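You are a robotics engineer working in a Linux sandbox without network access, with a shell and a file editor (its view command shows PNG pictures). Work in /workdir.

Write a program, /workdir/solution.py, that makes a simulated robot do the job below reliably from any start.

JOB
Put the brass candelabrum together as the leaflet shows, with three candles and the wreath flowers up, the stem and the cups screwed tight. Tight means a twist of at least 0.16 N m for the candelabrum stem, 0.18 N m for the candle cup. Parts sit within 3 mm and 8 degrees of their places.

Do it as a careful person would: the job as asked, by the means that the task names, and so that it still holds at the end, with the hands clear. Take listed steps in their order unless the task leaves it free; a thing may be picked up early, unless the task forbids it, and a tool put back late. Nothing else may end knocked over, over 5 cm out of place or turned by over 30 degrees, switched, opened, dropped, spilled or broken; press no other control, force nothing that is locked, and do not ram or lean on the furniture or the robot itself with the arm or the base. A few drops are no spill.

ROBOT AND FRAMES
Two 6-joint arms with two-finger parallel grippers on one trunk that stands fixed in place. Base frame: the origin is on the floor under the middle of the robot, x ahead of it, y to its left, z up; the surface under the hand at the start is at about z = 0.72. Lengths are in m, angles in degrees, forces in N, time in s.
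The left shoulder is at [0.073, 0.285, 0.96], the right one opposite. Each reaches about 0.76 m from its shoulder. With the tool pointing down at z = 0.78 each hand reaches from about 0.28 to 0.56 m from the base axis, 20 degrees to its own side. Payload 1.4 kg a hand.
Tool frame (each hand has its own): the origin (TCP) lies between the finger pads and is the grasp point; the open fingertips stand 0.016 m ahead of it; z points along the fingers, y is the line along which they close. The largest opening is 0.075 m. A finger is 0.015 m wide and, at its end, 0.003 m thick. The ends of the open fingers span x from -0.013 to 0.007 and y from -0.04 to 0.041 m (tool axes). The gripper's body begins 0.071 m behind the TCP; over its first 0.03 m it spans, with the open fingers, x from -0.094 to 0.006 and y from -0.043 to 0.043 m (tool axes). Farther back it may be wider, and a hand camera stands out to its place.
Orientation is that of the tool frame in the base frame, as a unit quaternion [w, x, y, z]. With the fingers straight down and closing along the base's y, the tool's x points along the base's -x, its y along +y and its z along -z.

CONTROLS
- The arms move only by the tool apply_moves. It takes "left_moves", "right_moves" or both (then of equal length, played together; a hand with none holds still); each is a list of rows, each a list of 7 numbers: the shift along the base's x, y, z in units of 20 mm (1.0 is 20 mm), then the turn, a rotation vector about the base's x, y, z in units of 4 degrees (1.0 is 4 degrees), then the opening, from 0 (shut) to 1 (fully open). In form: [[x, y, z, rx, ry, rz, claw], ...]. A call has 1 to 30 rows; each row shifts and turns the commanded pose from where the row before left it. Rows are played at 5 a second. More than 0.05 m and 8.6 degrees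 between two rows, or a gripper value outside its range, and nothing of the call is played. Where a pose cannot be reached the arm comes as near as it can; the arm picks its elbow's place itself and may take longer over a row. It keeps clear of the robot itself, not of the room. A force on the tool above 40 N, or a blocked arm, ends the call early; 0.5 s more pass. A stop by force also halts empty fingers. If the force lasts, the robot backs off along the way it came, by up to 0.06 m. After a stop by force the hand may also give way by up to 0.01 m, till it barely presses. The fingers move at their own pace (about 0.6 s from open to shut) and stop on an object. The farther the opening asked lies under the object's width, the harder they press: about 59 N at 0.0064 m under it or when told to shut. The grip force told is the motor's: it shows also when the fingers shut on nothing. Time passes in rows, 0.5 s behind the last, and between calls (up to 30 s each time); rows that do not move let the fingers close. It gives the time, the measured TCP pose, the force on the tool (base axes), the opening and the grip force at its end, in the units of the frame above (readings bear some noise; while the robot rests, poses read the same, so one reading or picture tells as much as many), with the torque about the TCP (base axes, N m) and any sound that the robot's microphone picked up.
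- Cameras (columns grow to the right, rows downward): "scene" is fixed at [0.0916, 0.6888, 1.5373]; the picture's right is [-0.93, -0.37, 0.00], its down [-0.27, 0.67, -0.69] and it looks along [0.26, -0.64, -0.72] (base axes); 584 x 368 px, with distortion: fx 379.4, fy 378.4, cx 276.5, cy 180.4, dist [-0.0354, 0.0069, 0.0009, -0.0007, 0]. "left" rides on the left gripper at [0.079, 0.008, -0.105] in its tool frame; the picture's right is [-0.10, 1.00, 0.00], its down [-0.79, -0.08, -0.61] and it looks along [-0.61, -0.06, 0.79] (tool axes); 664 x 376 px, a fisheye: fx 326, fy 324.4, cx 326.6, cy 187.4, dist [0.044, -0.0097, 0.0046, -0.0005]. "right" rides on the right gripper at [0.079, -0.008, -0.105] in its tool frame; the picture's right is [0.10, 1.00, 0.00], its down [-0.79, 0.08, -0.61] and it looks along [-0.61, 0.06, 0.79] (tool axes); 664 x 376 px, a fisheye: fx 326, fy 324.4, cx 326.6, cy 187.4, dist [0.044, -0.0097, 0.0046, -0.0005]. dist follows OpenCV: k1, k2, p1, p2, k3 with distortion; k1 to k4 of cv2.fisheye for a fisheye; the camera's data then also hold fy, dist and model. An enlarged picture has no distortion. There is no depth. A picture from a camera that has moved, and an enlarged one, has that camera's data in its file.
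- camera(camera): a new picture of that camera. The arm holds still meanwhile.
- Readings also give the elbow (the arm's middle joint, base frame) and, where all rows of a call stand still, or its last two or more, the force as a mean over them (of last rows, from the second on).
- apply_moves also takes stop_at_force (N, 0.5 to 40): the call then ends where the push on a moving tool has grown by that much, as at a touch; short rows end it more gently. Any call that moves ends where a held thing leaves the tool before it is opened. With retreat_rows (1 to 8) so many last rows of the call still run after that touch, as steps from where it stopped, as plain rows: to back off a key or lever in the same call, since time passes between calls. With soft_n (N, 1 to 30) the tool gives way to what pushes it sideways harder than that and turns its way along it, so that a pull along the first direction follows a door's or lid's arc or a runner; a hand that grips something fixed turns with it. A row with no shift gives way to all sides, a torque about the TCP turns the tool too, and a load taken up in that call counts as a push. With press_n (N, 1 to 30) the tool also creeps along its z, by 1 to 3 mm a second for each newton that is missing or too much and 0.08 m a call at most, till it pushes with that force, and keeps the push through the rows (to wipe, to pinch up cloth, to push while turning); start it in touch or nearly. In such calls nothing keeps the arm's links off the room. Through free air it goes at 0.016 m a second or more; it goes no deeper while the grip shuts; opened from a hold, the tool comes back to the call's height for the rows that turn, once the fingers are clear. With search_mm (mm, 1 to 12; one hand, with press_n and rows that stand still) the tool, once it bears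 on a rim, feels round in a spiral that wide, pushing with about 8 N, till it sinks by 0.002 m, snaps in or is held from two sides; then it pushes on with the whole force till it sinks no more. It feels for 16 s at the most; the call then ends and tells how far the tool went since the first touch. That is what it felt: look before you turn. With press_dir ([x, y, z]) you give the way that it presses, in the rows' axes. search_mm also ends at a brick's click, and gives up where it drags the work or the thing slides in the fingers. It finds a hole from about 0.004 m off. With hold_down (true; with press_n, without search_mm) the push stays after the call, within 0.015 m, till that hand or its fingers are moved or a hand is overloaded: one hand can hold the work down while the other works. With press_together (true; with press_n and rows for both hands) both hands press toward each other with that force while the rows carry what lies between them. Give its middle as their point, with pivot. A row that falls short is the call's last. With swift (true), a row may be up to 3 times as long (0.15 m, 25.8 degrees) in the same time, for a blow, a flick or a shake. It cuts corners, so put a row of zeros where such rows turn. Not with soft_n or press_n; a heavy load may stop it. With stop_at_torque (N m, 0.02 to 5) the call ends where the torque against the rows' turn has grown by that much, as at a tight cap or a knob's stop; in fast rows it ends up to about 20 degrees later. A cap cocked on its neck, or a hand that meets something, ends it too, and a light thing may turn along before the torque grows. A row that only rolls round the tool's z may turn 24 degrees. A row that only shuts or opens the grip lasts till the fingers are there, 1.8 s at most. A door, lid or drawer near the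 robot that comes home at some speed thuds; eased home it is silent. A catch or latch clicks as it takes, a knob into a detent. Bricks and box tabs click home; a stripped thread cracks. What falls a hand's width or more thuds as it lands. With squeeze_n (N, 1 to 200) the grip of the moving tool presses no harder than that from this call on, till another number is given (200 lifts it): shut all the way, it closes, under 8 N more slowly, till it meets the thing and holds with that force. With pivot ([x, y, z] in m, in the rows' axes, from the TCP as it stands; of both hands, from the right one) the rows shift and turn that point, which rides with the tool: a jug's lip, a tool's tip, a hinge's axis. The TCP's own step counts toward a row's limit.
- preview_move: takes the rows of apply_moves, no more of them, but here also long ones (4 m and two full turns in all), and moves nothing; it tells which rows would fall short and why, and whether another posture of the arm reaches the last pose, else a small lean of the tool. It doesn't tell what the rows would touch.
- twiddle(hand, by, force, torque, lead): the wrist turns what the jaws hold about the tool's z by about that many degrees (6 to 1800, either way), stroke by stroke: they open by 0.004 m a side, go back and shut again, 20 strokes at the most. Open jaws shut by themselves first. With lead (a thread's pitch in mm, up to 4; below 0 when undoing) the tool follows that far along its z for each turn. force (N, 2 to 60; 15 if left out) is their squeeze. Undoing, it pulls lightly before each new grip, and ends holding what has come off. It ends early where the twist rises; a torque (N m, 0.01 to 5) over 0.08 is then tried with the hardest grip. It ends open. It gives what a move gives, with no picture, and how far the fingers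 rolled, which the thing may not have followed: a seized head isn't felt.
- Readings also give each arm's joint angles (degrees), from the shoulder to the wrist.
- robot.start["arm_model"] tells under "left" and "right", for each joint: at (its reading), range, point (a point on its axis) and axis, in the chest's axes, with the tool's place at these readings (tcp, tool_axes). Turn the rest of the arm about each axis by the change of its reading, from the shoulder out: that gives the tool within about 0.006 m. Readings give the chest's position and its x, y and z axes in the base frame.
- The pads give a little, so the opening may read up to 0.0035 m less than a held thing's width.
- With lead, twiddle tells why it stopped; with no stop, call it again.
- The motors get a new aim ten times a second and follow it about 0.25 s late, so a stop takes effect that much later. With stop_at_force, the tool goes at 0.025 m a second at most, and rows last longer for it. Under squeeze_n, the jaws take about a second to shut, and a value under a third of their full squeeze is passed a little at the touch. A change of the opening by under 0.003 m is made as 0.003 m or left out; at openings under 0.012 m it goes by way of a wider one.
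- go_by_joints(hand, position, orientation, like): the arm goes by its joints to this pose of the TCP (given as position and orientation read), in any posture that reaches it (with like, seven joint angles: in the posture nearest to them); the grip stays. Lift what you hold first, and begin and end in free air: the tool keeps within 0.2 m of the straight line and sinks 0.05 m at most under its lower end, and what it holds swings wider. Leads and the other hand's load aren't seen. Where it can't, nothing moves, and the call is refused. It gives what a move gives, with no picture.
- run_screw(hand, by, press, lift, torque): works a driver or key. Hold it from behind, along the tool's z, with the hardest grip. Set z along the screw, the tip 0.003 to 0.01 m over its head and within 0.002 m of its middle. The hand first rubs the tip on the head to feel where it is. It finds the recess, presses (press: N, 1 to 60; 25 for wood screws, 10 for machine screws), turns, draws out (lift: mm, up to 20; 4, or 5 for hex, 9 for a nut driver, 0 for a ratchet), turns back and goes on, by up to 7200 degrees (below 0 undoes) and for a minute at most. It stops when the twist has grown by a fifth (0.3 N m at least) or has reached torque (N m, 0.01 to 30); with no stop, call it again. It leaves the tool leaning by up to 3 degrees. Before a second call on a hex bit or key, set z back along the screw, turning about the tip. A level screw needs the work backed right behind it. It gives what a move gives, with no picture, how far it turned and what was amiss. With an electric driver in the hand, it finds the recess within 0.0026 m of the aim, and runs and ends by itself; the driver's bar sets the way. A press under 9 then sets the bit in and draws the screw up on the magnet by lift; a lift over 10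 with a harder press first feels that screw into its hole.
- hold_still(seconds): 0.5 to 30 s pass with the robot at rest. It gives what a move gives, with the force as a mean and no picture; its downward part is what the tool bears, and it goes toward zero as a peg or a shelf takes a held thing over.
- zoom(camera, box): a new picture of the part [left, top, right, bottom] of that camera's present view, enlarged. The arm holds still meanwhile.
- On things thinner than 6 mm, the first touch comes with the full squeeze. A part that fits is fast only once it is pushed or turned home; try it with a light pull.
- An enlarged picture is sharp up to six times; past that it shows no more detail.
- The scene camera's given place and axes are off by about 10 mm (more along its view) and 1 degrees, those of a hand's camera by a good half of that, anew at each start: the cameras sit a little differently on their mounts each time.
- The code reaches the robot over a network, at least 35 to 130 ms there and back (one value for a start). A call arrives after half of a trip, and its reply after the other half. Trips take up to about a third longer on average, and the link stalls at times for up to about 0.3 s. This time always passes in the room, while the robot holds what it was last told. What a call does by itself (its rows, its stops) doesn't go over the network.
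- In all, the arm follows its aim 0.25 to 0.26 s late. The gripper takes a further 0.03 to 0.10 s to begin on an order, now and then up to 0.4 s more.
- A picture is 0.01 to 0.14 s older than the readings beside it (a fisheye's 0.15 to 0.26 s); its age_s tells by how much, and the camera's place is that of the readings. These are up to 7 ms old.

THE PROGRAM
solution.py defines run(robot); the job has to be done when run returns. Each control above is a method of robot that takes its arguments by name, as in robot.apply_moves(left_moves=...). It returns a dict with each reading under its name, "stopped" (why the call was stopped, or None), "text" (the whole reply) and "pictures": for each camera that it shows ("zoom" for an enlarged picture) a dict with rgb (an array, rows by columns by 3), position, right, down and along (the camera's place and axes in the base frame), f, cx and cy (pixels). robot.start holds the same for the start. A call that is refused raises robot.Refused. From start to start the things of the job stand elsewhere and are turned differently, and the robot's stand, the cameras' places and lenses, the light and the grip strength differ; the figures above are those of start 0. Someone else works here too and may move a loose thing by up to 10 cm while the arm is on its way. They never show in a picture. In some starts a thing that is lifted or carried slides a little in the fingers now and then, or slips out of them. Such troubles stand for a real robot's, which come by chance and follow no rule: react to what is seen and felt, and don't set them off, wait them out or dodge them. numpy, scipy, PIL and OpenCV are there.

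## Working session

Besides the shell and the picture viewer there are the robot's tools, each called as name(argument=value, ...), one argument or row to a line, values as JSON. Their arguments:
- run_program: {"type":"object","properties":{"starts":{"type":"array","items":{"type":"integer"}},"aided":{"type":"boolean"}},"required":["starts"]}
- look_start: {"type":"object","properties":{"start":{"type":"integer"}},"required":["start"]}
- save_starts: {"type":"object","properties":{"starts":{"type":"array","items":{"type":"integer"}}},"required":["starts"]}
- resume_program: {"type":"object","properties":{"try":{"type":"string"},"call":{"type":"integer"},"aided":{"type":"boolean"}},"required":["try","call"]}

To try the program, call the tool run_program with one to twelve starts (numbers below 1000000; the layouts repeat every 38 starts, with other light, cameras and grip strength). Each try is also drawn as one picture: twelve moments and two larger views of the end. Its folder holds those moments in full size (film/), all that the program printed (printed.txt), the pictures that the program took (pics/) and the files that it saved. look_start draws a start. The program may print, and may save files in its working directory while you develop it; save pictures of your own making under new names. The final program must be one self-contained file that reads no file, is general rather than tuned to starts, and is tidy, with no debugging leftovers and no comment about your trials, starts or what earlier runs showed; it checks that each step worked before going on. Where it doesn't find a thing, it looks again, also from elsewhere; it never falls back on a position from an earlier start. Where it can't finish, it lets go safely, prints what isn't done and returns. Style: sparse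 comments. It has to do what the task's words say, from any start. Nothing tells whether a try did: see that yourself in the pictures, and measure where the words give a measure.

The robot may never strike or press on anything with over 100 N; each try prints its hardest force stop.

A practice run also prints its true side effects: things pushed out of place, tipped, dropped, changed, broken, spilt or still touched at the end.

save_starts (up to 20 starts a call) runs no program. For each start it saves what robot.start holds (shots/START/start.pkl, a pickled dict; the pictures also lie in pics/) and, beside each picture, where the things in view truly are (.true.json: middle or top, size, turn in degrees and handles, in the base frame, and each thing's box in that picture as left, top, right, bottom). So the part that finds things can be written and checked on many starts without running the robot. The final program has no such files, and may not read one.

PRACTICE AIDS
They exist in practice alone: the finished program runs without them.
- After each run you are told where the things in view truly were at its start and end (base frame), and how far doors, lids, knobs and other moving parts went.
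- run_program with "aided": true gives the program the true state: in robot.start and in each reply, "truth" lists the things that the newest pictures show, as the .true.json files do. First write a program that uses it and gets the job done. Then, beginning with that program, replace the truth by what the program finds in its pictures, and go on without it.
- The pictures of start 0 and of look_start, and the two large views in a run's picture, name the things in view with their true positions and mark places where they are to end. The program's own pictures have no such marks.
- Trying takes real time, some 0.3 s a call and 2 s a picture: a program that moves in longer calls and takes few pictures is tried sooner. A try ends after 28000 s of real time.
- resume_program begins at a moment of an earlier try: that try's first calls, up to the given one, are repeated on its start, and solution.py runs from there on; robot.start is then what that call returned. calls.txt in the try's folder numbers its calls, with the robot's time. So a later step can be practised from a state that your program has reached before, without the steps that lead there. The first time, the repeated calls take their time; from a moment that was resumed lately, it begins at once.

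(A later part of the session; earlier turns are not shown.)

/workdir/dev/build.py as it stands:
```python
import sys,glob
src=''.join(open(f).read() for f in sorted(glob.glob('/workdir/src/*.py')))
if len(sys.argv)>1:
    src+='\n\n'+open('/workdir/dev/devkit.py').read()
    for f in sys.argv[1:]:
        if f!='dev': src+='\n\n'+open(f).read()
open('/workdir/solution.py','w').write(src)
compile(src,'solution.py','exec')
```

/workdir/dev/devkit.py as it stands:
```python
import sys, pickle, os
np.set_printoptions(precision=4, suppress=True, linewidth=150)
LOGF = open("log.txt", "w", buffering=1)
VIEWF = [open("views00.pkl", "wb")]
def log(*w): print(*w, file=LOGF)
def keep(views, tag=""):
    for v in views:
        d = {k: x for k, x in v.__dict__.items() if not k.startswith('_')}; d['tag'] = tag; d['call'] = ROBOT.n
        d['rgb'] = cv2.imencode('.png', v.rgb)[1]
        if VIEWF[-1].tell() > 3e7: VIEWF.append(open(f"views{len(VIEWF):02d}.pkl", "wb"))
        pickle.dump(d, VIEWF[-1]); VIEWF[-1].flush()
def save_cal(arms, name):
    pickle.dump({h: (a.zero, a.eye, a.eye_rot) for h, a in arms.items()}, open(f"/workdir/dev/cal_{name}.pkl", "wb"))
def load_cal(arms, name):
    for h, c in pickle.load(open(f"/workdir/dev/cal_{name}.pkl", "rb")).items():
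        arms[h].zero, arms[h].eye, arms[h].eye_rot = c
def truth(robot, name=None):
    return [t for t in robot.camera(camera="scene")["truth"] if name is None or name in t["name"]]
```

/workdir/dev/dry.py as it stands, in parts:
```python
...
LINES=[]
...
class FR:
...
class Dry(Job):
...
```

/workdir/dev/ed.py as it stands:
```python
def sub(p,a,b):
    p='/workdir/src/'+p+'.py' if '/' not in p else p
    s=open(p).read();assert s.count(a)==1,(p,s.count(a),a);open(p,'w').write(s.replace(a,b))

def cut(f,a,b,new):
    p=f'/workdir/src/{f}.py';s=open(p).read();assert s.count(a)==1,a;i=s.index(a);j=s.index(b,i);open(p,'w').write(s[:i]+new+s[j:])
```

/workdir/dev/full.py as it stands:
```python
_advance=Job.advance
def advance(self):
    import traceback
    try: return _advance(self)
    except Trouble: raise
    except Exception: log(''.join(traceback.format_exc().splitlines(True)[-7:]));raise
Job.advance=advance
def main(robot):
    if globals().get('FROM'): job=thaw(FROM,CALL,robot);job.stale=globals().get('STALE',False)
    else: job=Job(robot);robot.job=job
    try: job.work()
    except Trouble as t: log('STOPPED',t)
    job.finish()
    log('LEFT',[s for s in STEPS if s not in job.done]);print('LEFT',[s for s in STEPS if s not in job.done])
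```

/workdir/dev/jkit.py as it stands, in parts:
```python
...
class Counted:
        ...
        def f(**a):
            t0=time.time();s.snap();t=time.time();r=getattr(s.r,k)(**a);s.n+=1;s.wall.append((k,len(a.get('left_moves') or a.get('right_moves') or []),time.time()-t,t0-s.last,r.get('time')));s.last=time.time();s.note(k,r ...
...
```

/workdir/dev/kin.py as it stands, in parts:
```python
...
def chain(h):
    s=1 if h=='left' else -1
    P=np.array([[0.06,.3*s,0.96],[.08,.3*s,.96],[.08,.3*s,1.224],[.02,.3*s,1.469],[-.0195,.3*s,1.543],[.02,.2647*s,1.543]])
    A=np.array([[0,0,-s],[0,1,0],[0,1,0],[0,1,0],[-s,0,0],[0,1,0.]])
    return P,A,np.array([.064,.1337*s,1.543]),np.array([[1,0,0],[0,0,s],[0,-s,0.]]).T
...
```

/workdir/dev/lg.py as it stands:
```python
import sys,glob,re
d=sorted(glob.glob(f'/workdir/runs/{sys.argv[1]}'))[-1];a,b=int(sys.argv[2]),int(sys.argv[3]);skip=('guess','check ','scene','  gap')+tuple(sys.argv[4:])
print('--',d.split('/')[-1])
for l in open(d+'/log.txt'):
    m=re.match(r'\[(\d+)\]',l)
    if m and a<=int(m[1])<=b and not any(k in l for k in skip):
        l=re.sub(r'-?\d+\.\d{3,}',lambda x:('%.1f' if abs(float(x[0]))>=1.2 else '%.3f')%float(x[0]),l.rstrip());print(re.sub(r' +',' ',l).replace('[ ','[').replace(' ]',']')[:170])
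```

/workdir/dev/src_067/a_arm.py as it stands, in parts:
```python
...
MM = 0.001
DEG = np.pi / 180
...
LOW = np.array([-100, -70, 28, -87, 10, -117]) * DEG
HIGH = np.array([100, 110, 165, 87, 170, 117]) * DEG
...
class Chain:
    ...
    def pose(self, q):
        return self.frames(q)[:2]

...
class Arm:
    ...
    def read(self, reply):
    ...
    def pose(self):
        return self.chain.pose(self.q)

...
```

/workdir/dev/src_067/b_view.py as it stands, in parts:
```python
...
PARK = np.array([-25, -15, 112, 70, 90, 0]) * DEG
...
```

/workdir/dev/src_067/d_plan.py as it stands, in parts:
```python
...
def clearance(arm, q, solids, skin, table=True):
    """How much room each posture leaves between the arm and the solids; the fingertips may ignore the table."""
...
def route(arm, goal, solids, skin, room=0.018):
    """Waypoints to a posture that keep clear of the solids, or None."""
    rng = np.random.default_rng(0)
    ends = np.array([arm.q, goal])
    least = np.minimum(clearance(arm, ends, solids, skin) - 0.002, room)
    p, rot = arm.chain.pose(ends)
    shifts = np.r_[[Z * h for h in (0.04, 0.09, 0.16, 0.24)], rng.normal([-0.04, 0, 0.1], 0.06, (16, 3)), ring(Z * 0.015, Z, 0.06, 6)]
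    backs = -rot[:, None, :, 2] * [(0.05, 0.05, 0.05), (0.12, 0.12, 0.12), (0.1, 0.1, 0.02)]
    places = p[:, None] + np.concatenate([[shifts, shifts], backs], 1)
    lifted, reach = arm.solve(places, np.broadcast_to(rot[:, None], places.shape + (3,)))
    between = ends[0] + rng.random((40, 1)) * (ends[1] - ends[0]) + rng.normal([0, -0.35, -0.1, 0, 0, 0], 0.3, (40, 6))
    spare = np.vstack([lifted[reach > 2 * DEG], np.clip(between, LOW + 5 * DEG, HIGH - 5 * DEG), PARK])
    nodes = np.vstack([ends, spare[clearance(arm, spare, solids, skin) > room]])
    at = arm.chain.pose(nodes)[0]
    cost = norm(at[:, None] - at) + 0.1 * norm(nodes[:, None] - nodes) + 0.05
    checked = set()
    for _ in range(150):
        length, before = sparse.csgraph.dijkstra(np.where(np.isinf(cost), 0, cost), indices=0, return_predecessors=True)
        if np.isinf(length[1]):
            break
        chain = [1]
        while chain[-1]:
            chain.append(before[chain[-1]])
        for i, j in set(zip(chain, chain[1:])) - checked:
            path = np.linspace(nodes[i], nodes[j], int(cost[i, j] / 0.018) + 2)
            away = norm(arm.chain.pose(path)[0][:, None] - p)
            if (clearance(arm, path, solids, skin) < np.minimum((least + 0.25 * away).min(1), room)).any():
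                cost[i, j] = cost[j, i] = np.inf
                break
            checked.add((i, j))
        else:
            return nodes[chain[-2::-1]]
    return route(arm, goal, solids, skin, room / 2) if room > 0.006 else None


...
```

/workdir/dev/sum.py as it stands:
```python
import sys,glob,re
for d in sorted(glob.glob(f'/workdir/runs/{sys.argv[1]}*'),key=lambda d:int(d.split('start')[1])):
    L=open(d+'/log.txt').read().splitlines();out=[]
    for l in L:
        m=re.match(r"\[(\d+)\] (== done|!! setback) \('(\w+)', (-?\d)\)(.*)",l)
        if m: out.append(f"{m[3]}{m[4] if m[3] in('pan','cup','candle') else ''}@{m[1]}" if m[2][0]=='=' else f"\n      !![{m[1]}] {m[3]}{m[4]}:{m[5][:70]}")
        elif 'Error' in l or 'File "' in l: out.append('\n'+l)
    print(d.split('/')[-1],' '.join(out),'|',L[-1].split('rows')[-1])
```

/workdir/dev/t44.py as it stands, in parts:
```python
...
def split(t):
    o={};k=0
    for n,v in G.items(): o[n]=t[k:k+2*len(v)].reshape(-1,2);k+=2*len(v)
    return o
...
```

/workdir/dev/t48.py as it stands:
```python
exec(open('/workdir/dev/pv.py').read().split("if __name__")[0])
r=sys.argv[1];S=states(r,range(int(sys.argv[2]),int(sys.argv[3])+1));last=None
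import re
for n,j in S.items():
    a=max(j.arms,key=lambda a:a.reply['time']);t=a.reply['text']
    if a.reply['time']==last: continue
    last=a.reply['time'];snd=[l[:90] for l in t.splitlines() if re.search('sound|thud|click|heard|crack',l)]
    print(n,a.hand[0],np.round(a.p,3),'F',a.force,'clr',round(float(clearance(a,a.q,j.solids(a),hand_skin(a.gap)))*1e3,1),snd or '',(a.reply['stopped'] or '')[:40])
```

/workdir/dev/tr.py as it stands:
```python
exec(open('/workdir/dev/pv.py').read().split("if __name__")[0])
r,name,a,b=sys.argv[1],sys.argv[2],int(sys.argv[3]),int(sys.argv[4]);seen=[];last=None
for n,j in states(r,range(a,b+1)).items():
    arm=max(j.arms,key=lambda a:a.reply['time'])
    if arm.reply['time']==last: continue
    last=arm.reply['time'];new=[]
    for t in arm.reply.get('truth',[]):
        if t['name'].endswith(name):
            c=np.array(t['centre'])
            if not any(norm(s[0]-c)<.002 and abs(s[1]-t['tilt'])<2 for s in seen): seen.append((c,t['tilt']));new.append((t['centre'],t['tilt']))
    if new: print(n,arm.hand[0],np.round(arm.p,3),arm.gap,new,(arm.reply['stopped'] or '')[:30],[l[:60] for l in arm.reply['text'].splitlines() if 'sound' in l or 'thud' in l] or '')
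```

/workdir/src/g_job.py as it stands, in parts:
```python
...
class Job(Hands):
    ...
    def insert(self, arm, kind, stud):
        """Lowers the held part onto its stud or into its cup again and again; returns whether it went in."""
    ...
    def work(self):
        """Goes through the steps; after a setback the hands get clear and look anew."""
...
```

```bash
cd /workdir; for i in $(seq 56); do pgrep -f dry.py >/dev/null || break; sleep 10; done; cat /tmp/dry.out | cut -c1-130 | tail -45
```

```text
0 done 13 28 s rows: 5238, calls: 425 moved [ 0.43 -0.03] restage [cup] room [pan, cup] watch 15 [] 
1 done 7 17 s rows: 2114, calls: 186 moved [ 0.34 -0.04] restage [stem] room [pan] watch 6 ["(cup, 0) the left arm finds no clear 
2 done 13 28 s rows: 5327, calls: 412  [ 0.33 -0.06] restage [cup] room [pan, cup] watch 15 [] 
3 done 13 16 s rows: 5209, calls: 401 moved [0.37 0.02] restage [] room [pan] watch 15 [] 
4 done 13 24 s rows: 5072, calls: 410 moved [ 0.34 -0.  ] restage [] room [pan, cup] watch 15 [] 
5 done 13 35 s rows: 5451, calls: 424 moved [ 0.38 -0.02] restage [stem, cup] room [cup] watch 15 [] 
6 done 13 23 s rows: 5238, calls: 413 moved [ 0.44 -0.01] restage [] room [pan, cup] watch 15 [] 
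7 done 13 20 s rows: 5319, calls: 425 moved [ 0.35 -0.08] restage [cup] room [pan, pan] watch 15 [] 
8 done 13 19 s rows: 4950, calls: 388  [ 0.33 -0.02] restage [] room [cup] watch 15 [] 
9 done 13 29 s rows: 5223, calls: 412 moved [ 0.36 -0.02] restage [cup] room [cup] watch 15 [] 
10 done 13 19 s rows: 5296, calls: 424 moved [ 0.35 -0.05] restage [cup] room [pan, pan] watch 15 [] 
11 done 13 18 s rows: 5047, calls: 411 moved [ 0.37 -0.  ] restage [] room [pan, pan] watch 15 [] 
12 done 13 36 s rows: 5407, calls: 424  [ 0.38 -0.03] restage [stem, cup] room [pan, cup] watch 15 [] 
13 done 13 25 s rows: 5249, calls: 434 moved [0.42 0.  ] restage [stem] room [pan, pan, cup] watch 15 [] 
14 done 13 31 s rows: 5311, calls: 433 moved [ 0.36 -0.  ] restage [] room [pan, pan, cup, cup] watch 15 [] 
15 done 13 25 s rows: 5270, calls: 424 moved [0.35 0.04] restage [stem, cup] room [pan] watch 15 [] 
16 done 13 31 s rows: 5362, calls: 433 moved [0.33 0.06] restage [cup] room [pan, cup, cup] watch 15 [] 
17 done 13 26 s rows: 5324, calls: 425 moved [ 0.37 -0.06] restage [] room [pan, cup, cup] watch 15 [] 
18 done 13 37 s rows: 5333, calls: 423 moved [ 0.33 -0.08] restage [cup, cup] room [cup] watch 15 [] 
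19 done 13 22 s rows: 5210, calls: 411 moved [ 0.31 -0.09] restage [cup] room [cup] watch 15 [] 
20 done 13 27 s rows: 5310, calls: 425 moved [ 0.34 -0.04] restage [cup] room [pan, cup] watch 15 [] 
21 done 13 40 s rows: 5533, calls: 449 moved [0.44 0.09] restage [stem] room [pan, cup, cup, cup] watch 15 [] 
22 done 13 24 s rows: 5218, calls: 424 moved [0.33 0.08] restage [cup] room [pan, cup] watch 15 [] 
23 done 13 31 s rows: 5127, calls: 411 moved [ 0.35 -0.03] restage [cup, cup] room [] watch 15 [] 
24 done 13 17 s rows: 5153, calls: 411 moved [0.31 0.06] restage [cup] room [pan] watch 15 [] 
25 done 13 17 s rows: 5088, calls: 400 moved [ 0.35 -0.03] restage [cup] room [] watch 15 [] 
26 done 13 24 s rows: 5175, calls: 411 moved [ 0.32 -0.06] restage [cup] room [cup] watch 15 [] 
27 done 13 22 s rows: 5187, calls: 423 moved [0.36 0.05] restage [] room [pan, pan, cup] watch 15 [] 
28 done 13 17 s rows: 5102, calls: 399 moved [ 0.46 -0.06] restage [] room [cup] watch 15 [] 
29 done 13 39 s rows: 5372, calls: 436 moved [0.36 0.01] restage [cup, cup] room [pan, cup] watch 15 [] 
30 done 13 26 s rows: 5235, calls: 425 moved [ 0.34 -0.02] restage [] room [pan, cup, cup] watch 15 [] 
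31 done 13 23 s rows: 5289, calls: 426 moved [0.33 0.04] restage [cup] room [pan, cup] watch 15 [] 
32 done 13 27 s rows: 5109, calls: 399  [ 0.37 -0.05] restage [cup] room [cup] watch 15 [] 
33 done 13 11 s rows: 4868, calls: 375  [ 0.36 -0.02] restage [] room [] watch 15 [] 
34 done 13 25 s rows: 5117, calls: 399  [0.33 0.08] restage [cup] room [cup] watch 15 [] 
35 done 9 33 s rows: 3861, calls: 316 moved [ 0.32 -0.05] restage [] room [pan, cup, pan] watch 8 ["(cup, -1) the right arm finds 
36 done 13 23 s rows: 5155, calls: 412 moved [0.35 0.09] restage [cup] room [cup] watch 15 [] 
37 done 13 28 s rows: 5355, calls: 437 moved [0.41 0.03] restage [cup] room [pan, pan, cup] watch 15 [] 
```

```bash
cd /workdir; sed -n 70,100p dev/dry.py; cat > /tmp/a.py <<'E'
import sys;sys.argv=['','q']
src=open('/workdir/dev/dry.py').read()
exec(src.split("def plan_pic")[0])
import traceback
_route=route
def route(arm,goal,solids,skin,room=.018):
    r=_route(arm,goal,solids,skin,room)
    if r is None and room==.018:
        print('FAIL',[f.name for f in traceback.extract_stack()[-5:-1]],arm.hand,arm.part and arm.part.kind,[(p,rr[:,2],rr[:,0]) for p,rr in(arm.chain.pose(arm.q),arm.chain.pose(goal))],clearance(arm,np.array([arm.q,goal]),solids,skin),np.round(goal/DEG),JOB.foot.p)
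    return r
for n in (1,35):
    JOB=Dry(FR(n));JOB.n=n
    try: JOB.work()
    except Trouble as e: print(e)
    print(*[l[:200] for l in LINES[-5:]],sep='\n')
E
timeout 300 python3 /tmp/a.py
```

```text
    im[int((job.edge-.11)/CELL)]=0
    for a in job.arms: im[np.abs(norm((GRID-a.chain.points[0])[...,:2])-.48)<.001]=(200,200,200)
    im=np.ascontiguousarray(im[:290,20:-50][::-1,::-1]);cv2.putText(im,title,(5,20),0,.6,(0,0,0));return im
for n in map(int,ARGS[1:] if __name__=='__main__' else []):
    LINES.clear();ST.clear();JOB=Dry(FR(n));JOB.n=n;t=time.time();err=''
    try: JOB.explore();JOB.work();JOB.finish()
    except Trouble as e: err='STOP '+str(e)
    except Exception: err=traceback.format_exc()
    os.makedirs('/tmp/dry',exist_ok=True);cv2.imwrite(f'/tmp/dry/{n}.png',plan_pic(JOB,f'{n} {JOB.key}'));open(f'/tmp/dry/{n}.txt','w').write('\n'.join(LINES)+'\n')
    if ARGS[0]=='v': print('\n'.join(l for l in LINES if not any(k in l for k in('stroke','peck','down','gap','tighten','sits','wreath '))))
    print(n,'done',len(JOB.done),round(time.time()-t),'s',dict(ST),'moved' if any(l.startswith('pick foot') for l in LINES) else '',np.round(JOB.foot.p[:2],2),'restage',[l.split()[1] for l in LINES if l.startswith('restage')],'room',[l.split()[1]+('X' if 'None' in l else '') for l in LINES if l.startswith('room')],'watch',sum('watch' in l for l in LINES),sorted({l[11:] for l in LINES if l[:2] in('!!','LI')}),err if 'Trace' in err else '',flush=True)
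FAIL ['put_on', 'fetch', 'pick', 'travel'] left None [(array([0.2524, 0.0201, 0.9329]), array([ 0.5109, -0.6979, -0.5019]), array([-0.8336, -0.2597, -0.4874])), (array([ 0.2288, -0.2114,  0.7771]), array([-0.2512, -0.5917, -0.766 ]), array([ 0.2993,  0.7051, -0.6428]))] [0.02  0.004] [ 66.  52.  81.  17.  62. -39.] [ 0.342 -0.041  0.72 ]
FAIL ['put_on', 'fetch', 'pick', 'travel'] left None [(array([0.2524, 0.0201, 0.9329]), array([ 0.5109, -0.6979, -0.5019]), array([-0.8336, -0.2597, -0.4874])), (array([ 0.2288, -0.2114,  0.7771]), array([-0.2512, -0.5917, -0.766 ]), array([ 0.2993,  0.7051, -0.6428]))] [0.02  0.004] [ 66.  52.  81.  17.  62. -39.] [ 0.342 -0.041  0.72 ]
x
!! setback ('cup', 0) the left arm finds no clear way
plan cup 0 [np.float64(0.82), np.float64(1.42)] left (array([ 0.342, -0.041,  0.844]), array([0., 0., 1.]))
   time 1.5
!! setback ('cup', 0) the left arm finds no clear way
!! setback ('cup', 0) x
FAIL ['put_on', 'fetch', 'pick', 'travel'] right None [(array([ 0.322, -0.141,  0.895]), array([ 0.,  0., -1.]), array([ 0.4893, -0.8721, -0.    ])), (array([ 0.528 , -0.055 ,  0.7804]), array([ 0.133 ,  0.6428, -0.7544]), array([ 0.1116, -0.766 , -0.633 ]))] [0.024  0.0006] [ 21.  51.  84.  21.  57. -65.] [ 0.322 -0.053  0.72 ]
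FAIL ['put_on', 'fetch', 'pick', 'travel'] right None [(array([ 0.322, -0.141,  0.895]), array([ 0.,  0., -1.]), array([ 0.4893, -0.8721, -0.    ])), (array([ 0.528 , -0.055 ,  0.7804]), array([ 0.133 ,  0.6428, -0.7544]), array([ 0.1116, -0.766 , -0.633 ]))] [0.024  0.0006] [ 21.  51.  84.  21.  57. -65.] [ 0.322 -0.053  0.72 ]
x
!! setback ('cup', -1) the right arm finds no clear way
plan cup -1 [np.float64(2.59), np.float64(2.6)] right (array([0.322, 0.035, 0.82 ]), array([0., 0., 1.]))
   time 7.3
!! setback ('cup', -1) the right arm finds no clear way
!! setback ('cup', -1) x
```

```bash
cd /workdir; python3 - <<'E'
import sys;sys.path.insert(0,'dev')
from ed import *
sub('d_plan','''    """Waypoints to a posture that keep clear of the solids, or None."""
    rng = np.random.default_rng(0)''','''    """Waypoints to a posture that keep clear of the solids, or None."""
    rng = np.random.default_rng(int(room / MM))''')
sub('d_plan','''    spare = np.vstack([lifted[reach > 2 * DEG], np.clip(between, LOW + 5 * DEG, HIGH - 5 * DEG), PARK])''','''    beside = ends.repeat(16, 0) + rng.normal([0, -0.08, 0, 0, 0, 0], 0.12, (32, 6))
    spare = np.vstack([lifted[reach > 2 * DEG], np.clip([*between, *beside], LOW + 5 * DEG, HIGH - 5 * DEG), PARK])''')
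sub('d_plan','(least + 0.25 * away)','(least + 14 * room * away)')
sub('d_plan','for _ in range(150):','for _ in range(300):')
E
timeout 300 python3 /tmp/a.py | cut -c1-200
```

```text
  sits candle [0. 0. 0.] 0.0
  watch left [-0.49 -0.83 -0.27] 1.43
  sits candle [0. 0. 0.] 0.0
  watch right [ 0.9  -0.38 -0.2 ] 1.27
  sits candle [0. 0. 0.] 0.0
FAIL ['<genexpr>', 'put_on', 'bring', 'travel'] right cup [(array([ 0.528 , -0.055 ,  0.7804]), array([ 0.133 ,  0.6428, -0.7544]), array([ 0.1116, -0.766 , -0.633 ])), (array([0.3266, 0.0312, 0.872 ]
  sits candle [0. 0. 0.] 0.0
  watch left [ 0.76 -0.61 -0.22] 1.09
  sits candle [0. 0. 0.] 0.0
  watch right [ 0.94  0.27 -0.21] 1.14
  sits candle [0. 0. 0.] 0.0
```

```bash
cd /workdir; rm -rf dev/src_068; cp -r src dev/src_068; python3 dev/build.py dev/jkit.py dev/full.py
```

```text
(no output)
```

run_program(
  starts=[29,30,31,32,33,35],
  aided=true,
)

```text
start 29: the program ran to its end; ended at 1810 s after 844 calls; force stops 0; side effects: none; picture: runs/068_start29/film.png
truly, at the start (base frame, m): candelabrum foot middle [0.41, 0.008, 0.738], turned -87.0 degrees; box wreath middle [0.345, 0.273, 0.73], turned -17.0 degrees; cross arm middle [0.384, 0.42, 0.771], turned -3.0 degrees; drip pan middle [0.458, -0.341, 0.726], turned 14.0 degrees; table candle middle [0.556, -0.119, 0.783], turned -92.0 degrees; drip pan middle [0.273, -0.263, 0.726], turned -100.0 degrees; table candle middle [0.552, -0.194, 0.783], turned -92.0 degrees; drip pan middle [0.534, -0.036, 0.726], turned -97.0 degrees; table candle middle [0.549, -0.269, 0.783], turned -92.0 degrees; candelabrum stem middle [0.364, 0.129, 0.734], turned 25.0 degrees; candle cup middle [0.424, -0.263, 0.734], turned -155.0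 degrees; candle cup middle [0.28, -0.165, 0.734], turned -148.0 degrees; candle cup middle [0.469, -0.162, 0.734], turned -141.0 degrees; drip pan board middle [0.36, -0.195, 0.731], turned -90.0 degrees; candle block middle [0.552, -0.194, 0.733], turned -92.0 degrees; fork middle [0.196, -0.551, 0.766], turned 0.0 degrees
truly, at the end (base frame, m): candelabrum foot middle [0.36, 0.005, 0.738], turned -92.0 degrees; box wreath middle [0.361, 0.006, 0.736], turned -5.0 degrees; cross arm middle [0.36, 0.005, 0.806], turned -65.0 degrees; drip pan middle [0.397, -0.075, 0.819], turned 45.0 degrees; table candle middle [0.36, 0.005, 0.912], turned -53.0 degrees; drip pan middle [0.36, 0.005, 0.843], turned -130.0 degrees; table candle middle [0.397, -0.075, 0.887], turned -73.0 degrees; drip pan middle [0.323, 0.085, 0.819], turned -168.0 degrees; table candle middle [0.323, 0.085, 0.888], turned -37.0 degrees; candelabrum stem middle [0.36, 0.005, 0.796], turned 113.0 degrees; candle cup middle [0.323, 0.085, 0.834], turned -115.0 degrees; candle cup middle [0.36, 0.005, 0.858], turned -163.0 degrees; candle cup middle [0.397, -0.075, 0.834], turned -173.0 degrees; fork middle [0.196, -0.551, 0.766], turned 0.0 degrees; branch stand middle [0.382, 0.42, 0.759], turned -93.0 degrees; grooved post middle [0.37, 0.62, 0.784], turned 0.0 degrees
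LEFT []

start 30: the program ran to its end; ended at 1534 s after 680 calls; force stops 0; side effects: none; picture: runs/068_start30/film.png
truly, at the start (base frame, m): candelabrum foot middle [0.437, -0.023, 0.738], turned 92.0 degrees; box wreath middle [0.433, 0.185, 0.73], turned 88.0 degrees; cross arm middle [0.375, 0.444, 0.771], turned -7.0 degrees; drip pan middle [0.396, -0.406, 0.726], turned -133.0 degrees; table candle middle [0.474, -0.164, 0.783], turned -83.0 degrees; drip pan middle [0.271, 0.084, 0.726], turned 52.0 degrees; table candle middle [0.482, -0.238, 0.783], turned -83.0 degrees; drip pan middle [0.362, -0.238, 0.726], turned 12.0 degrees; table candle middle [0.491, -0.313, 0.783], turned -83.0 degrees; candelabrum stem middle [0.312, 0.151, 0.734], turned 103.0 degrees; candle cup middle [0.255, -0.084, 0.734], turned 120.0 degrees; candle cup middle [0.246, -0.33, 0.734], turned -125.0 degrees; candle cup middle [0.379, -0.129, 0.734], turned -130.0 degrees; drip pan board middle [0.31, -0.245, 0.731], turned -90.0 degrees; candle block middle [0.482, -0.238, 0.733], turned -83.0 degrees; candelabrum leaflet middle [0.655, 0.265, 0.853], turned -90.0 degrees
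truly, at the end (base frame, m): candelabrum foot middle [0.341, -0.02, 0.738], turned 111.0 degrees; box wreath middle [0.342, -0.02, 0.736], turned 70.0 degrees; cross arm middle [0.341, -0.02, 0.806], turned -81.0 degrees; drip pan middle [0.355, -0.107, 0.819], turned -84.0 degrees; table candle middle [0.327, 0.067, 0.888], turned -45.0 degrees; drip pan middle [0.328, 0.067, 0.819], turned 112.0 degrees; table candle middle [0.355, -0.107, 0.887], turned -64.0 degrees; drip pan middle [0.341, -0.02, 0.843], turned 49.0 degrees; table candle middle [0.341, -0.02, 0.912], turned -33.0 degrees; candelabrum stem middle [0.341, -0.02, 0.796], turned 52.0 degrees; candle cup middle [0.341, -0.02, 0.858], turned 96.0 degrees; candle cup middle [0.355, -0.106, 0.834], turned -122.0 degrees; candle cup middle [0.327, 0.067, 0.834], turned 95.0 degrees; grooved post middle [0.32, 0.57, 0.784], turned 0.0 degrees; branch stand middle [0.373, 0.444, 0.759], turned -97.0 degrees; fork middle [0.145, -0.601, 0.766], turned 0.0 degrees
LEFT []

start 31: the program ran to its end; ended at 1893 s after 896 calls; force stops 0; side effects: none; picture: runs/068_start31/film.png
truly, at the start (base frame, m): candelabrum foot middle [0.386, 0.064, 0.738], turned 121.0 degrees; box wreath middle [0.528, 0.325, 0.73], turned 20.0 degrees; cross arm middle [0.48, 0.499, 0.771], turned 0.0 degrees; drip pan middle [0.29, -0.111, 0.731], turned 26.0 degrees; table candle middle [0.536, -0.174, 0.783], turned -91.0 degrees; drip pan middle [0.296, -0.198, 0.729], turned 17.0 degrees; table candle middle [0.536, -0.249, 0.783], turned -91.0 degrees; drip pan middle [0.42, -0.308, 0.726], turned 126.0 degrees; table candle middle [0.535, -0.324, 0.783], turned -91.0 degrees;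 candelabrum stem middle [0.33, 0.207, 0.734], turned 16.0 degrees; candle cup middle [0.304, -0.35, 0.734], turned 70.0 degrees; candle cup middle [0.43, -0.065, 0.734], turned -115.0 degrees; candle cup middle [0.462, -0.175, 0.734], turned 150.0 degrees; drip pan board middle [0.336, -0.178, 0.731], turned -80.0 degrees; candle block middle [0.536, -0.249, 0.733], turned -91.0 degrees; branch stand middle [0.48, 0.499, 0.759], turned -90.0 degrees
truly, at the end (base frame, m): candelabrum foot middle [0.324, 0.042, 0.738], turned 121.0 degrees; box wreath middle [0.324, 0.042, 0.736], turned -124.0 degrees; cross arm middle [0.324, 0.043, 0.806], turned -79.0 degrees; drip pan middle [0.308, 0.129, 0.819], turned -28.0 degrees; table candle middle [0.324, 0.042, 0.912], turned -51.0 degrees; drip pan middle [0.324, 0.042, 0.843], turned -46.0 degrees; table candle middle [0.341, -0.044, 0.888], turned -62.0 degrees; drip pan middle [0.341, -0.044, 0.819], turned 125.0 degrees; table candle middle [0.308, 0.129, 0.888], turned -30.0 degrees; candelabrum stem middle [0.324, 0.042, 0.796], turned 90.0 degrees; candle cup middle [0.341, -0.044, 0.834], turned -73.0 degrees; candle cup middle [0.324, 0.042, 0.858], turned 31.0 degrees; candle cup middle [0.308, 0.129, 0.834], turned 37.0 degrees; fork middle [0.196, -0.551, 0.766], turned 0.0 degrees; grooved post middle [0.37, 0.62, 0.784], turned 0.0 degrees; drip pan board middle [0.336, -0.178, 0.731], turned -80.0 degrees
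LEFT []

start 32: the program ran to its end; ended at 2339 s after 1108 calls; force stops 0; side effects: none; picture: runs/068_start32/film.png
truly, at the start (base frame, m): candelabrum foot middle [0.37, -0.05, 0.738], turned 72.0 degrees; box wreath middle [0.39, 0.118, 0.73], turned 165.0 degrees; cross arm middle [0.442, 0.349, 0.771], turned 5.0 degrees; drip pan middle [0.231, -0.207, 0.726], turned 81.0 degrees; table candle middle [0.478, -0.284, 0.783], turned -90.0 degrees; drip pan middle [0.276, -0.298, 0.728], turned -134.0 degrees; table candle middle [0.478, -0.359, 0.783], turned -90.0 degrees; drip pan middle [0.381, -0.422, 0.726], turned 46.0 degrees; table candle middle [0.478, -0.434, 0.783], turned -90.0 degrees; candelabrum stem middle [0.236, 0.351, 0.734], turned 72.0 degrees; candle cup middle [0.515, 0.082, 0.734], turned -104.0 degrees; candle cup middle [0.243, 0.001, 0.734], turned 68.0 degrees; candle cup middle [0.44, -0.192, 0.734], turned 2.0 degrees; drip pan board middle [0.321, -0.286, 0.731], turned -86.0 degrees; candle block middle [0.478, -0.359, 0.733], turned -90.0 degrees; rattle leaflet middle [0.671, -0.26, 0.853], turned 90.0 degrees
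truly, at the end (base frame, m): candelabrum foot middle [0.37, -0.049, 0.738], turned 73.0 degrees; box wreath middle [0.371, -0.05, 0.736], turned -179.0 degrees; cross arm middle [0.37, -0.049, 0.806], turned -88.0 degrees; drip pan middle [0.37, -0.049, 0.843], turned 47.0 degrees; table candle middle [0.478, -0.284, 0.783], turned -90.0 degrees; drip pan middle [0.367, 0.039, 0.819], turned 177.0 degrees; table candle middle [0.478, -0.359, 0.783], turned -90.0 degrees; drip pan middle [0.374, -0.137, 0.819], turned 146.0 degrees; table candle middle [0.478, -0.434, 0.783], turned -90.0 degrees; candelabrum stem middle [0.37, -0.049, 0.796], turned 139.0 degrees; candle cup middle [0.373, -0.137, 0.834], turned 131.0 degrees; candle cup middle [0.37, -0.049, 0.858], turned 33.0 degrees; candle cup middle [0.679, -0.082, 0.737], turned 86.0 degrees; grooved post middle [0.32, 0.52, 0.784], turned 0.0 degrees; grooved post middle [0.32, 0.58, 0.784], turned 90.0 degrees; drip pan board middle [0.321, -0.286, 0.731], turned -86.0 degrees
LEFT [('cup', -1), ('candle', 1), ('candle', -1), ('candle', 0)]

start 33: the program ran to its end; ended at 1587 s after 700 calls; force stops 0; side effects: none; picture: runs/068_start33/film.png
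truly, at the start (base frame, m): candelabrum foot middle [0.361, -0.017, 0.738], turned 83.0 degrees; box wreath middle [0.524, 0.069, 0.73], turned 82.0 degrees; cross arm middle [0.478, 0.255, 0.771], turned 0.0 degrees; drip pan middle [0.481, -0.153, 0.726], turned 109.0 degrees; table candle middle [0.548, -0.241, 0.783], turned -81.0 degrees; drip pan middle [0.324, -0.472, 0.726], turned -8.0 degrees; table candle middle [0.56, -0.315, 0.783], turned -81.0 degrees; drip pan middle [0.434, -0.447, 0.726], turned 31.0 degrees; table candle middle [0.572, -0.389, 0.783], turned -81.0 degrees; candelabrum stem middle [0.335, 0.214, 0.734], turned -98.0 degrees; candle cup middle [0.291, -0.312, 0.734], turned 107.0 degrees; candle cup middle [0.574, -0.467, 0.734], turned 24.0 degrees; candle cup middle [0.585, -0.079, 0.734], turned -100.0 degrees; drip pan board middle [0.36, -0.295, 0.731], turned -90.0 degrees; candle block middle [0.56, -0.315, 0.733], turned -81.0 degrees; branch stand middle [0.478, 0.255, 0.759], turned -90.0 degrees
truly, at the end (base frame, m): candelabrum foot middle [0.361, -0.018, 0.738], turned 82.0 degrees; box wreath middle [0.361, -0.019, 0.736], turned 22.0 degrees; cross arm middle [0.361, -0.018, 0.806], turned -62.0 degrees; drip pan middle [0.32, 0.06, 0.819], turned 144.0 degrees; table candle middle [0.402, -0.095, 0.888], turned -61.0 degrees; drip pan middle [0.361, -0.018, 0.843], turned -38.0 degrees; table candle middle [0.319, 0.06, 0.887], turned -18.0 degrees; drip pan middle [0.403, -0.095, 0.819], turned 66.0 degrees; table candle middle [0.361, -0.018, 0.912], turned -23.0 degrees; candelabrum stem middle [0.361, -0.018, 0.796], turned 152.0 degrees; candle cup middle [0.361, -0.018, 0.858], turned -142.0 degrees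; candle cup middle [0.403, -0.095, 0.834], turned -76.0 degrees; candle cup middle [0.319, 0.06, 0.834], turned 122.0 degrees; grooved post middle [0.37, 0.52, 0.784], turned 0.0 degrees; grooved post middle [0.37, 0.58, 0.784], turned 90.0 degrees; drip pan board middle [0.36, -0.295, 0.731], turned -90.0 degrees
LEFT []

start 35: the program ran to its end; ended at 1824 s after 867 calls; force stops 0; side effects: none; picture: runs/068_start35/film.png
truly, at the start (base frame, m): candelabrum foot middle [0.397, 0.019, 0.738], turned 12.0 degrees; box wreath middle [0.438, 0.217, 0.73], turned -50.0 degrees; cross arm middle [0.417, 0.387, 0.771], turned 29.0 degrees; drip pan middle [0.216, -0.273, 0.726], turned 153.0 degrees; table candle middle [0.486, -0.208, 0.783], turned -84.0 degrees; drip pan middle [0.393, -0.186, 0.726], turned -110.0 degrees; table candle middle [0.494, -0.282, 0.783], turned -84.0 degrees; drip pan middle [0.411, -0.105, 0.726], turned 3.0 degrees; table candle middle [0.502, -0.357, 0.783], turned -84.0 degrees; candelabrum stem middle [0.25, 0.019, 0.734], turned 22.0 degrees; candle cup middle [0.384, -0.389, 0.734], turned -59.0 degrees; candle cup middle [0.529, -0.045, 0.734], turned 90.0 degrees; candle cup middle [0.218, -0.122, 0.734], turned 110.0 degrees; drip pan board middle [0.31, -0.245, 0.731], turned -90.0 degrees; candle block middle [0.494, -0.282, 0.733], turned -84.0 degrees; branch stand middle [0.417, 0.387, 0.759], turned -61.0 degrees
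truly, at the end (base frame, m): candelabrum foot middle [0.321, -0.049, 0.738], turned -10.0 degrees; box wreath middle [0.322, -0.048, 0.736], turned -72.0 degrees; cross arm middle [0.321, -0.049, 0.806], turned -93.0 degrees; drip pan middle [0.321, -0.049, 0.843], turned 93.0 degrees; table candle middle [0.486, -0.208, 0.783], turned -84.0 degrees; drip pan middle [0.317, -0.137, 0.819], turned -134.0 degrees; table candle middle [0.494, -0.282, 0.783], turned -84.0 degrees; drip pan middle [0.325, 0.039, 0.819], turned 173.0 degrees; table candle middle [0.502, -0.357, 0.783], turned -84.0 degrees; candelabrum stem middle [0.321, -0.049, 0.796], turned -98.0 degrees; candle cup middle [0.437, -0.225, 0.735], turned 19.0 degrees; candle cup middle [0.316, -0.137, 0.834], turned 152.0 degrees; candle cup middle [0.321, -0.049, 0.858], turned 90.0 degrees; grooved post middle [0.32, 0.57, 0.784], turned 0.0 degrees; branch stand middle [0.414, 0.386, 0.759], turned -61.0 degrees; fork middle [0.145, -0.601, 0.766], turned 0.0 degrees
LEFT [('cup', -1), ('candle', 1), ('candle', -1), ('candle', 0)]
```

```bash
cd /workdir; timeout 100 python3 dev/sum.py 068 | cut -c1-220
```

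```text
068_start29 foot@91 
      !![112] stem0: the cup slipped out stem@279 wreath@301 cross@357 pan1@386 pan-1@413 
      !![422] pan0: the pan slipped out pan0@508 cup0@575 cup1@668 cup-1@745 candle1@774 candle-1@805 candle0@831 |  5757 compute 190
068_start30 foot@90 stem@208 wreath@229 cross@274 pan1@305 pan-1@334 pan0@360 cup0@426 cup1@494 cup-1@572 candle1@598 candle-1@627 candle0@656 |  4742 compute 151
068_start31 foot@95 stem@183 
      !![186] wreath0: the wreath is not where it was 
      !![263] wreath0: the wreath slipped out wreath@413 cross@444 pan1@471 pan-1@498 pan0@532 cup0@648 cup1@719 cup-1@801 candle1@830 candle-1@857 candle0@883 |  6123 compute 173
068_start32 foot@60 
      !![67] stem0: the cup slipped out stem@229 wreath@260 cross@288 pan1@317 pan-1@347 
      !![356] pan0: the pan slipped out pan0@446 cup0@533 cup1@599 
      !![607] cup-1: the cup slipped out 
      !![930] cup-1: no loose cup is to be seen 
      !![988] cup-1: neither hand can bring a cup to its place 
      !![1048] cup-1: neither hand can bring a cup to its place 
      !![1106] cup-1: neither hand can bring a cup to its place |  7515 compute 298
068_start33 foot@74 
      !![79] stem0: the stem is not where it was stem@227 wreath@250 cross@277 pan1@304 pan-1@332 pan0@358 cup0@442 cup1@518 cup-1@591 candle1@620 candle-1@651 candle0@684 |  5048 compute 142
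068_start35 foot@84 stem@194 wreath@220 cross@251 pan1@280 pan-1@306 pan0@350 cup0@418 
      !![428] cup1: the cup slipped out 
      !![497] cup1: the cup is not where it was cup1@627 
      !![629] cup-1: the left arm finds no clear way 
      !![683] cup-1: the left arm finds no clear way 
      !![745] cup-1: the left arm finds no clear way 
      !![804] cup-1: the left arm finds no clear way 
      !![865] cup-1: the left arm finds no clear way |  5932 compute 221
```

```bash
cd /workdir; timeout 100 python3 dev/lg.py 068_start35 428 700 watch measure poses stroke tighten peck | cut -c1-190 | head -30; timeout 100 python3 dev/t48.py 068_start35 624 634 | cut -c1-150; timeout 100 python3 dev/lg.py 068_start32 599 1000 watch measure poses | cut -c1-190 | head -30; timeout 100 python3 dev/tr.py 068_start32 "candle cup" 600 940 | cut -c1-200
```

```text
-- 068_start35
[428] !! setback ('cup', 1) the cup slipped out
[493] candelabrum 0.78 [-1.4 -0.782 -2.4]
[493] plan cup 1 [np.float64(3.03), np.float64(1.88)] right (array([0.316, -0.126, 0.821]), array([0., 0., 1.]))
[497] refine cup 1 0.0 [0. 0. 0.] [0.05 -1. -0.]
[497] !! setback ('cup', 1) the cup is not where it was
[561] candelabrum 0.75 [-0.217 0.708 -0.816]
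[561] plan cup 1 [np.float64(3.6), np.float64(5.78), np.float64(5.02), np.float64(7.55)] right (array([0.316, -0.126, 0.820]), array([0., 0., 1.]))
[564] refine cup 1 0.99 [3.1 -0.278 0.961] [0.99 0.15 -0.]
[565] pick cup right [0.489 0.757 0.540] tilt 80.0 [0.023 -0. 0.009]
[574] sits pan [0.176 0.034 0.135] 1.3
[581] down [0. 0.2 -4.7] [-0.4 -1.2 -2.7]
[584] screw cup 1 right 128 -62 0
[627] == done ('cup', 1)
[627] plan cup -1 [np.float64(3.86), np.float64(5.08)] left (array([0.314, 0.050, 0.819]), array([0., 0., 1.]))
[629] !! setback ('cup', -1) the left arm finds no clear way
[682] candelabrum 0.75 [-0.461 -0.549 1.154]
[682] plan cup -1 [np.float64(4.16), np.float64(5.4)] left (array([0.315, 0.049, 0.821]), array([0., 0., 1.]))
[683] !! setback ('cup', -1) the left arm finds no clear way
624 r [ 0.315 -0.126  0.85 ] F [-2.3 -0.3  2. ] clr -3.0  
625 r [ 0.315 -0.126  0.85 ] F [-0.2  0.7 -0.6] clr -3.1  stopped in row 8 (right hand): the torqu
626 r [ 0.315 -0.126  0.85 ] F [-0.2  0.6 -1.1] clr 4.0  
627 r [ 0.316 -0.127  0.895] F [ 0.   1.1 -1.7] clr 24.0  
628 r [ 0.253 -0.39   0.999] F [ 3.1 -0.5  1.8] clr 24.0  
629 l [0.254 0.392 0.997] F [-0.3  0.2  0.5] clr 24.0  
630 l [0.254 0.392 0.997] F [-0.6 -0.3  1.3] clr 24.0  
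631 r [ 0.253 -0.39   0.999] F [2.2 0.3 0.3] clr 24.0  
632 l [0.254 0.392 0.997] F [-0.4 -1.1 -0.2] clr 24.0  
633 l [0.469 0.092 0.976] F [-4.   0.4 -1. ] clr 24.0  
-- 068_start32
[599] == done ('cup', 1)
[599] restage cup -1 [np.float64(2.61), np.float64(1.99)] right (array([0.284, 0.136, 0.735]), array([-0.345, -0.939, 0.]))
[602] refine cup 1 0.97 [1.150 1.178 -0.316] [-1. -0.02 0.]
[603] pick cup right [0.193 -0.305 0.486] tilt 85.0 [-0.023 0. 0.004]
[607] !! setback ('cup', -1) the cup slipped out
[669] candelabrum 0.79 [-0.117 -2.3 0.743]
[669] push cup right [0.632 -0.091 0.734] [0.660 -0.081 0.734] [0.71 0.18 -0.68]
[734] candelabrum 0.74 [-0.132 -0.135 0.575]
[734] push cup right [0.644 -0.092 0.734] [0.672 -0.082 0.734] [0.66 0.24 -0.71]
[801] candelabrum 0.76 [-0.124 0.142 0.054]
[801] push cup right [0.652 -0.088 0.734] [0.680 -0.077 0.734] [0.66 0.24 -0.71]
[867] candelabrum 0.78 [0.003 0.052 0.386]
[867] push cup right [0.661 -0.088 0.734] [0.689 -0.099 0.734] [0.66 0.3 -0.68]
[930] candelabrum 0.74 [0.428 -0.218 -0.055]
[930] !! setback ('cup', -1) no loose cup is to be seen
[988] candelabrum 0.75 [-0.565 0.610 -0.009]
[988] !! setback ('cup', -1) neither hand can bring a cup to its place
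600 r [ 0.369 -0.141  0.893] 0.0432 [([0.373, -0.137, 0.834], 0), ([0.37, -0.049, 0.858], 0), ([0.44, -0.192, 0.734], 90)]  
606 r [ 0.427 -0.195  0.777] 0.0283 [([0.439, -0.192, 0.776], 90)]  
607 r [ 0.443 -0.087  0.85 ] 0.0 [([0.64, -0.087, 0.738], 90)] stopped in row 8 (right hand): 
673 r [ 0.627 -0.089  0.738] 0.0 [([0.656, -0.085, 0.737], 88)]  
674 r [ 0.586 -0.104  0.741] 0.0 [([0.652, -0.087, 0.737], 90)]  
739 r [ 0.64  -0.09   0.739] 0.0003 [([0.666, -0.083, 0.738], 78)]  
740 r [ 0.599 -0.107  0.741] 0.0003 [([0.661, -0.083, 0.738], 90)]  
806 r [ 0.648 -0.087  0.738] 0.0 [([0.674, -0.08, 0.737], 82)]  
807 r [ 0.606 -0.102  0.74 ] 0.0 [([0.67, -0.084, 0.738], 90)]  
871 r [ 0.656 -0.088  0.74 ] 0.0001 [([0.683, -0.082, 0.738], 74)]  
872 r [ 0.615 -0.074  0.743] 0.0001 [([0.679, -0.082, 0.737], 90)]  
```

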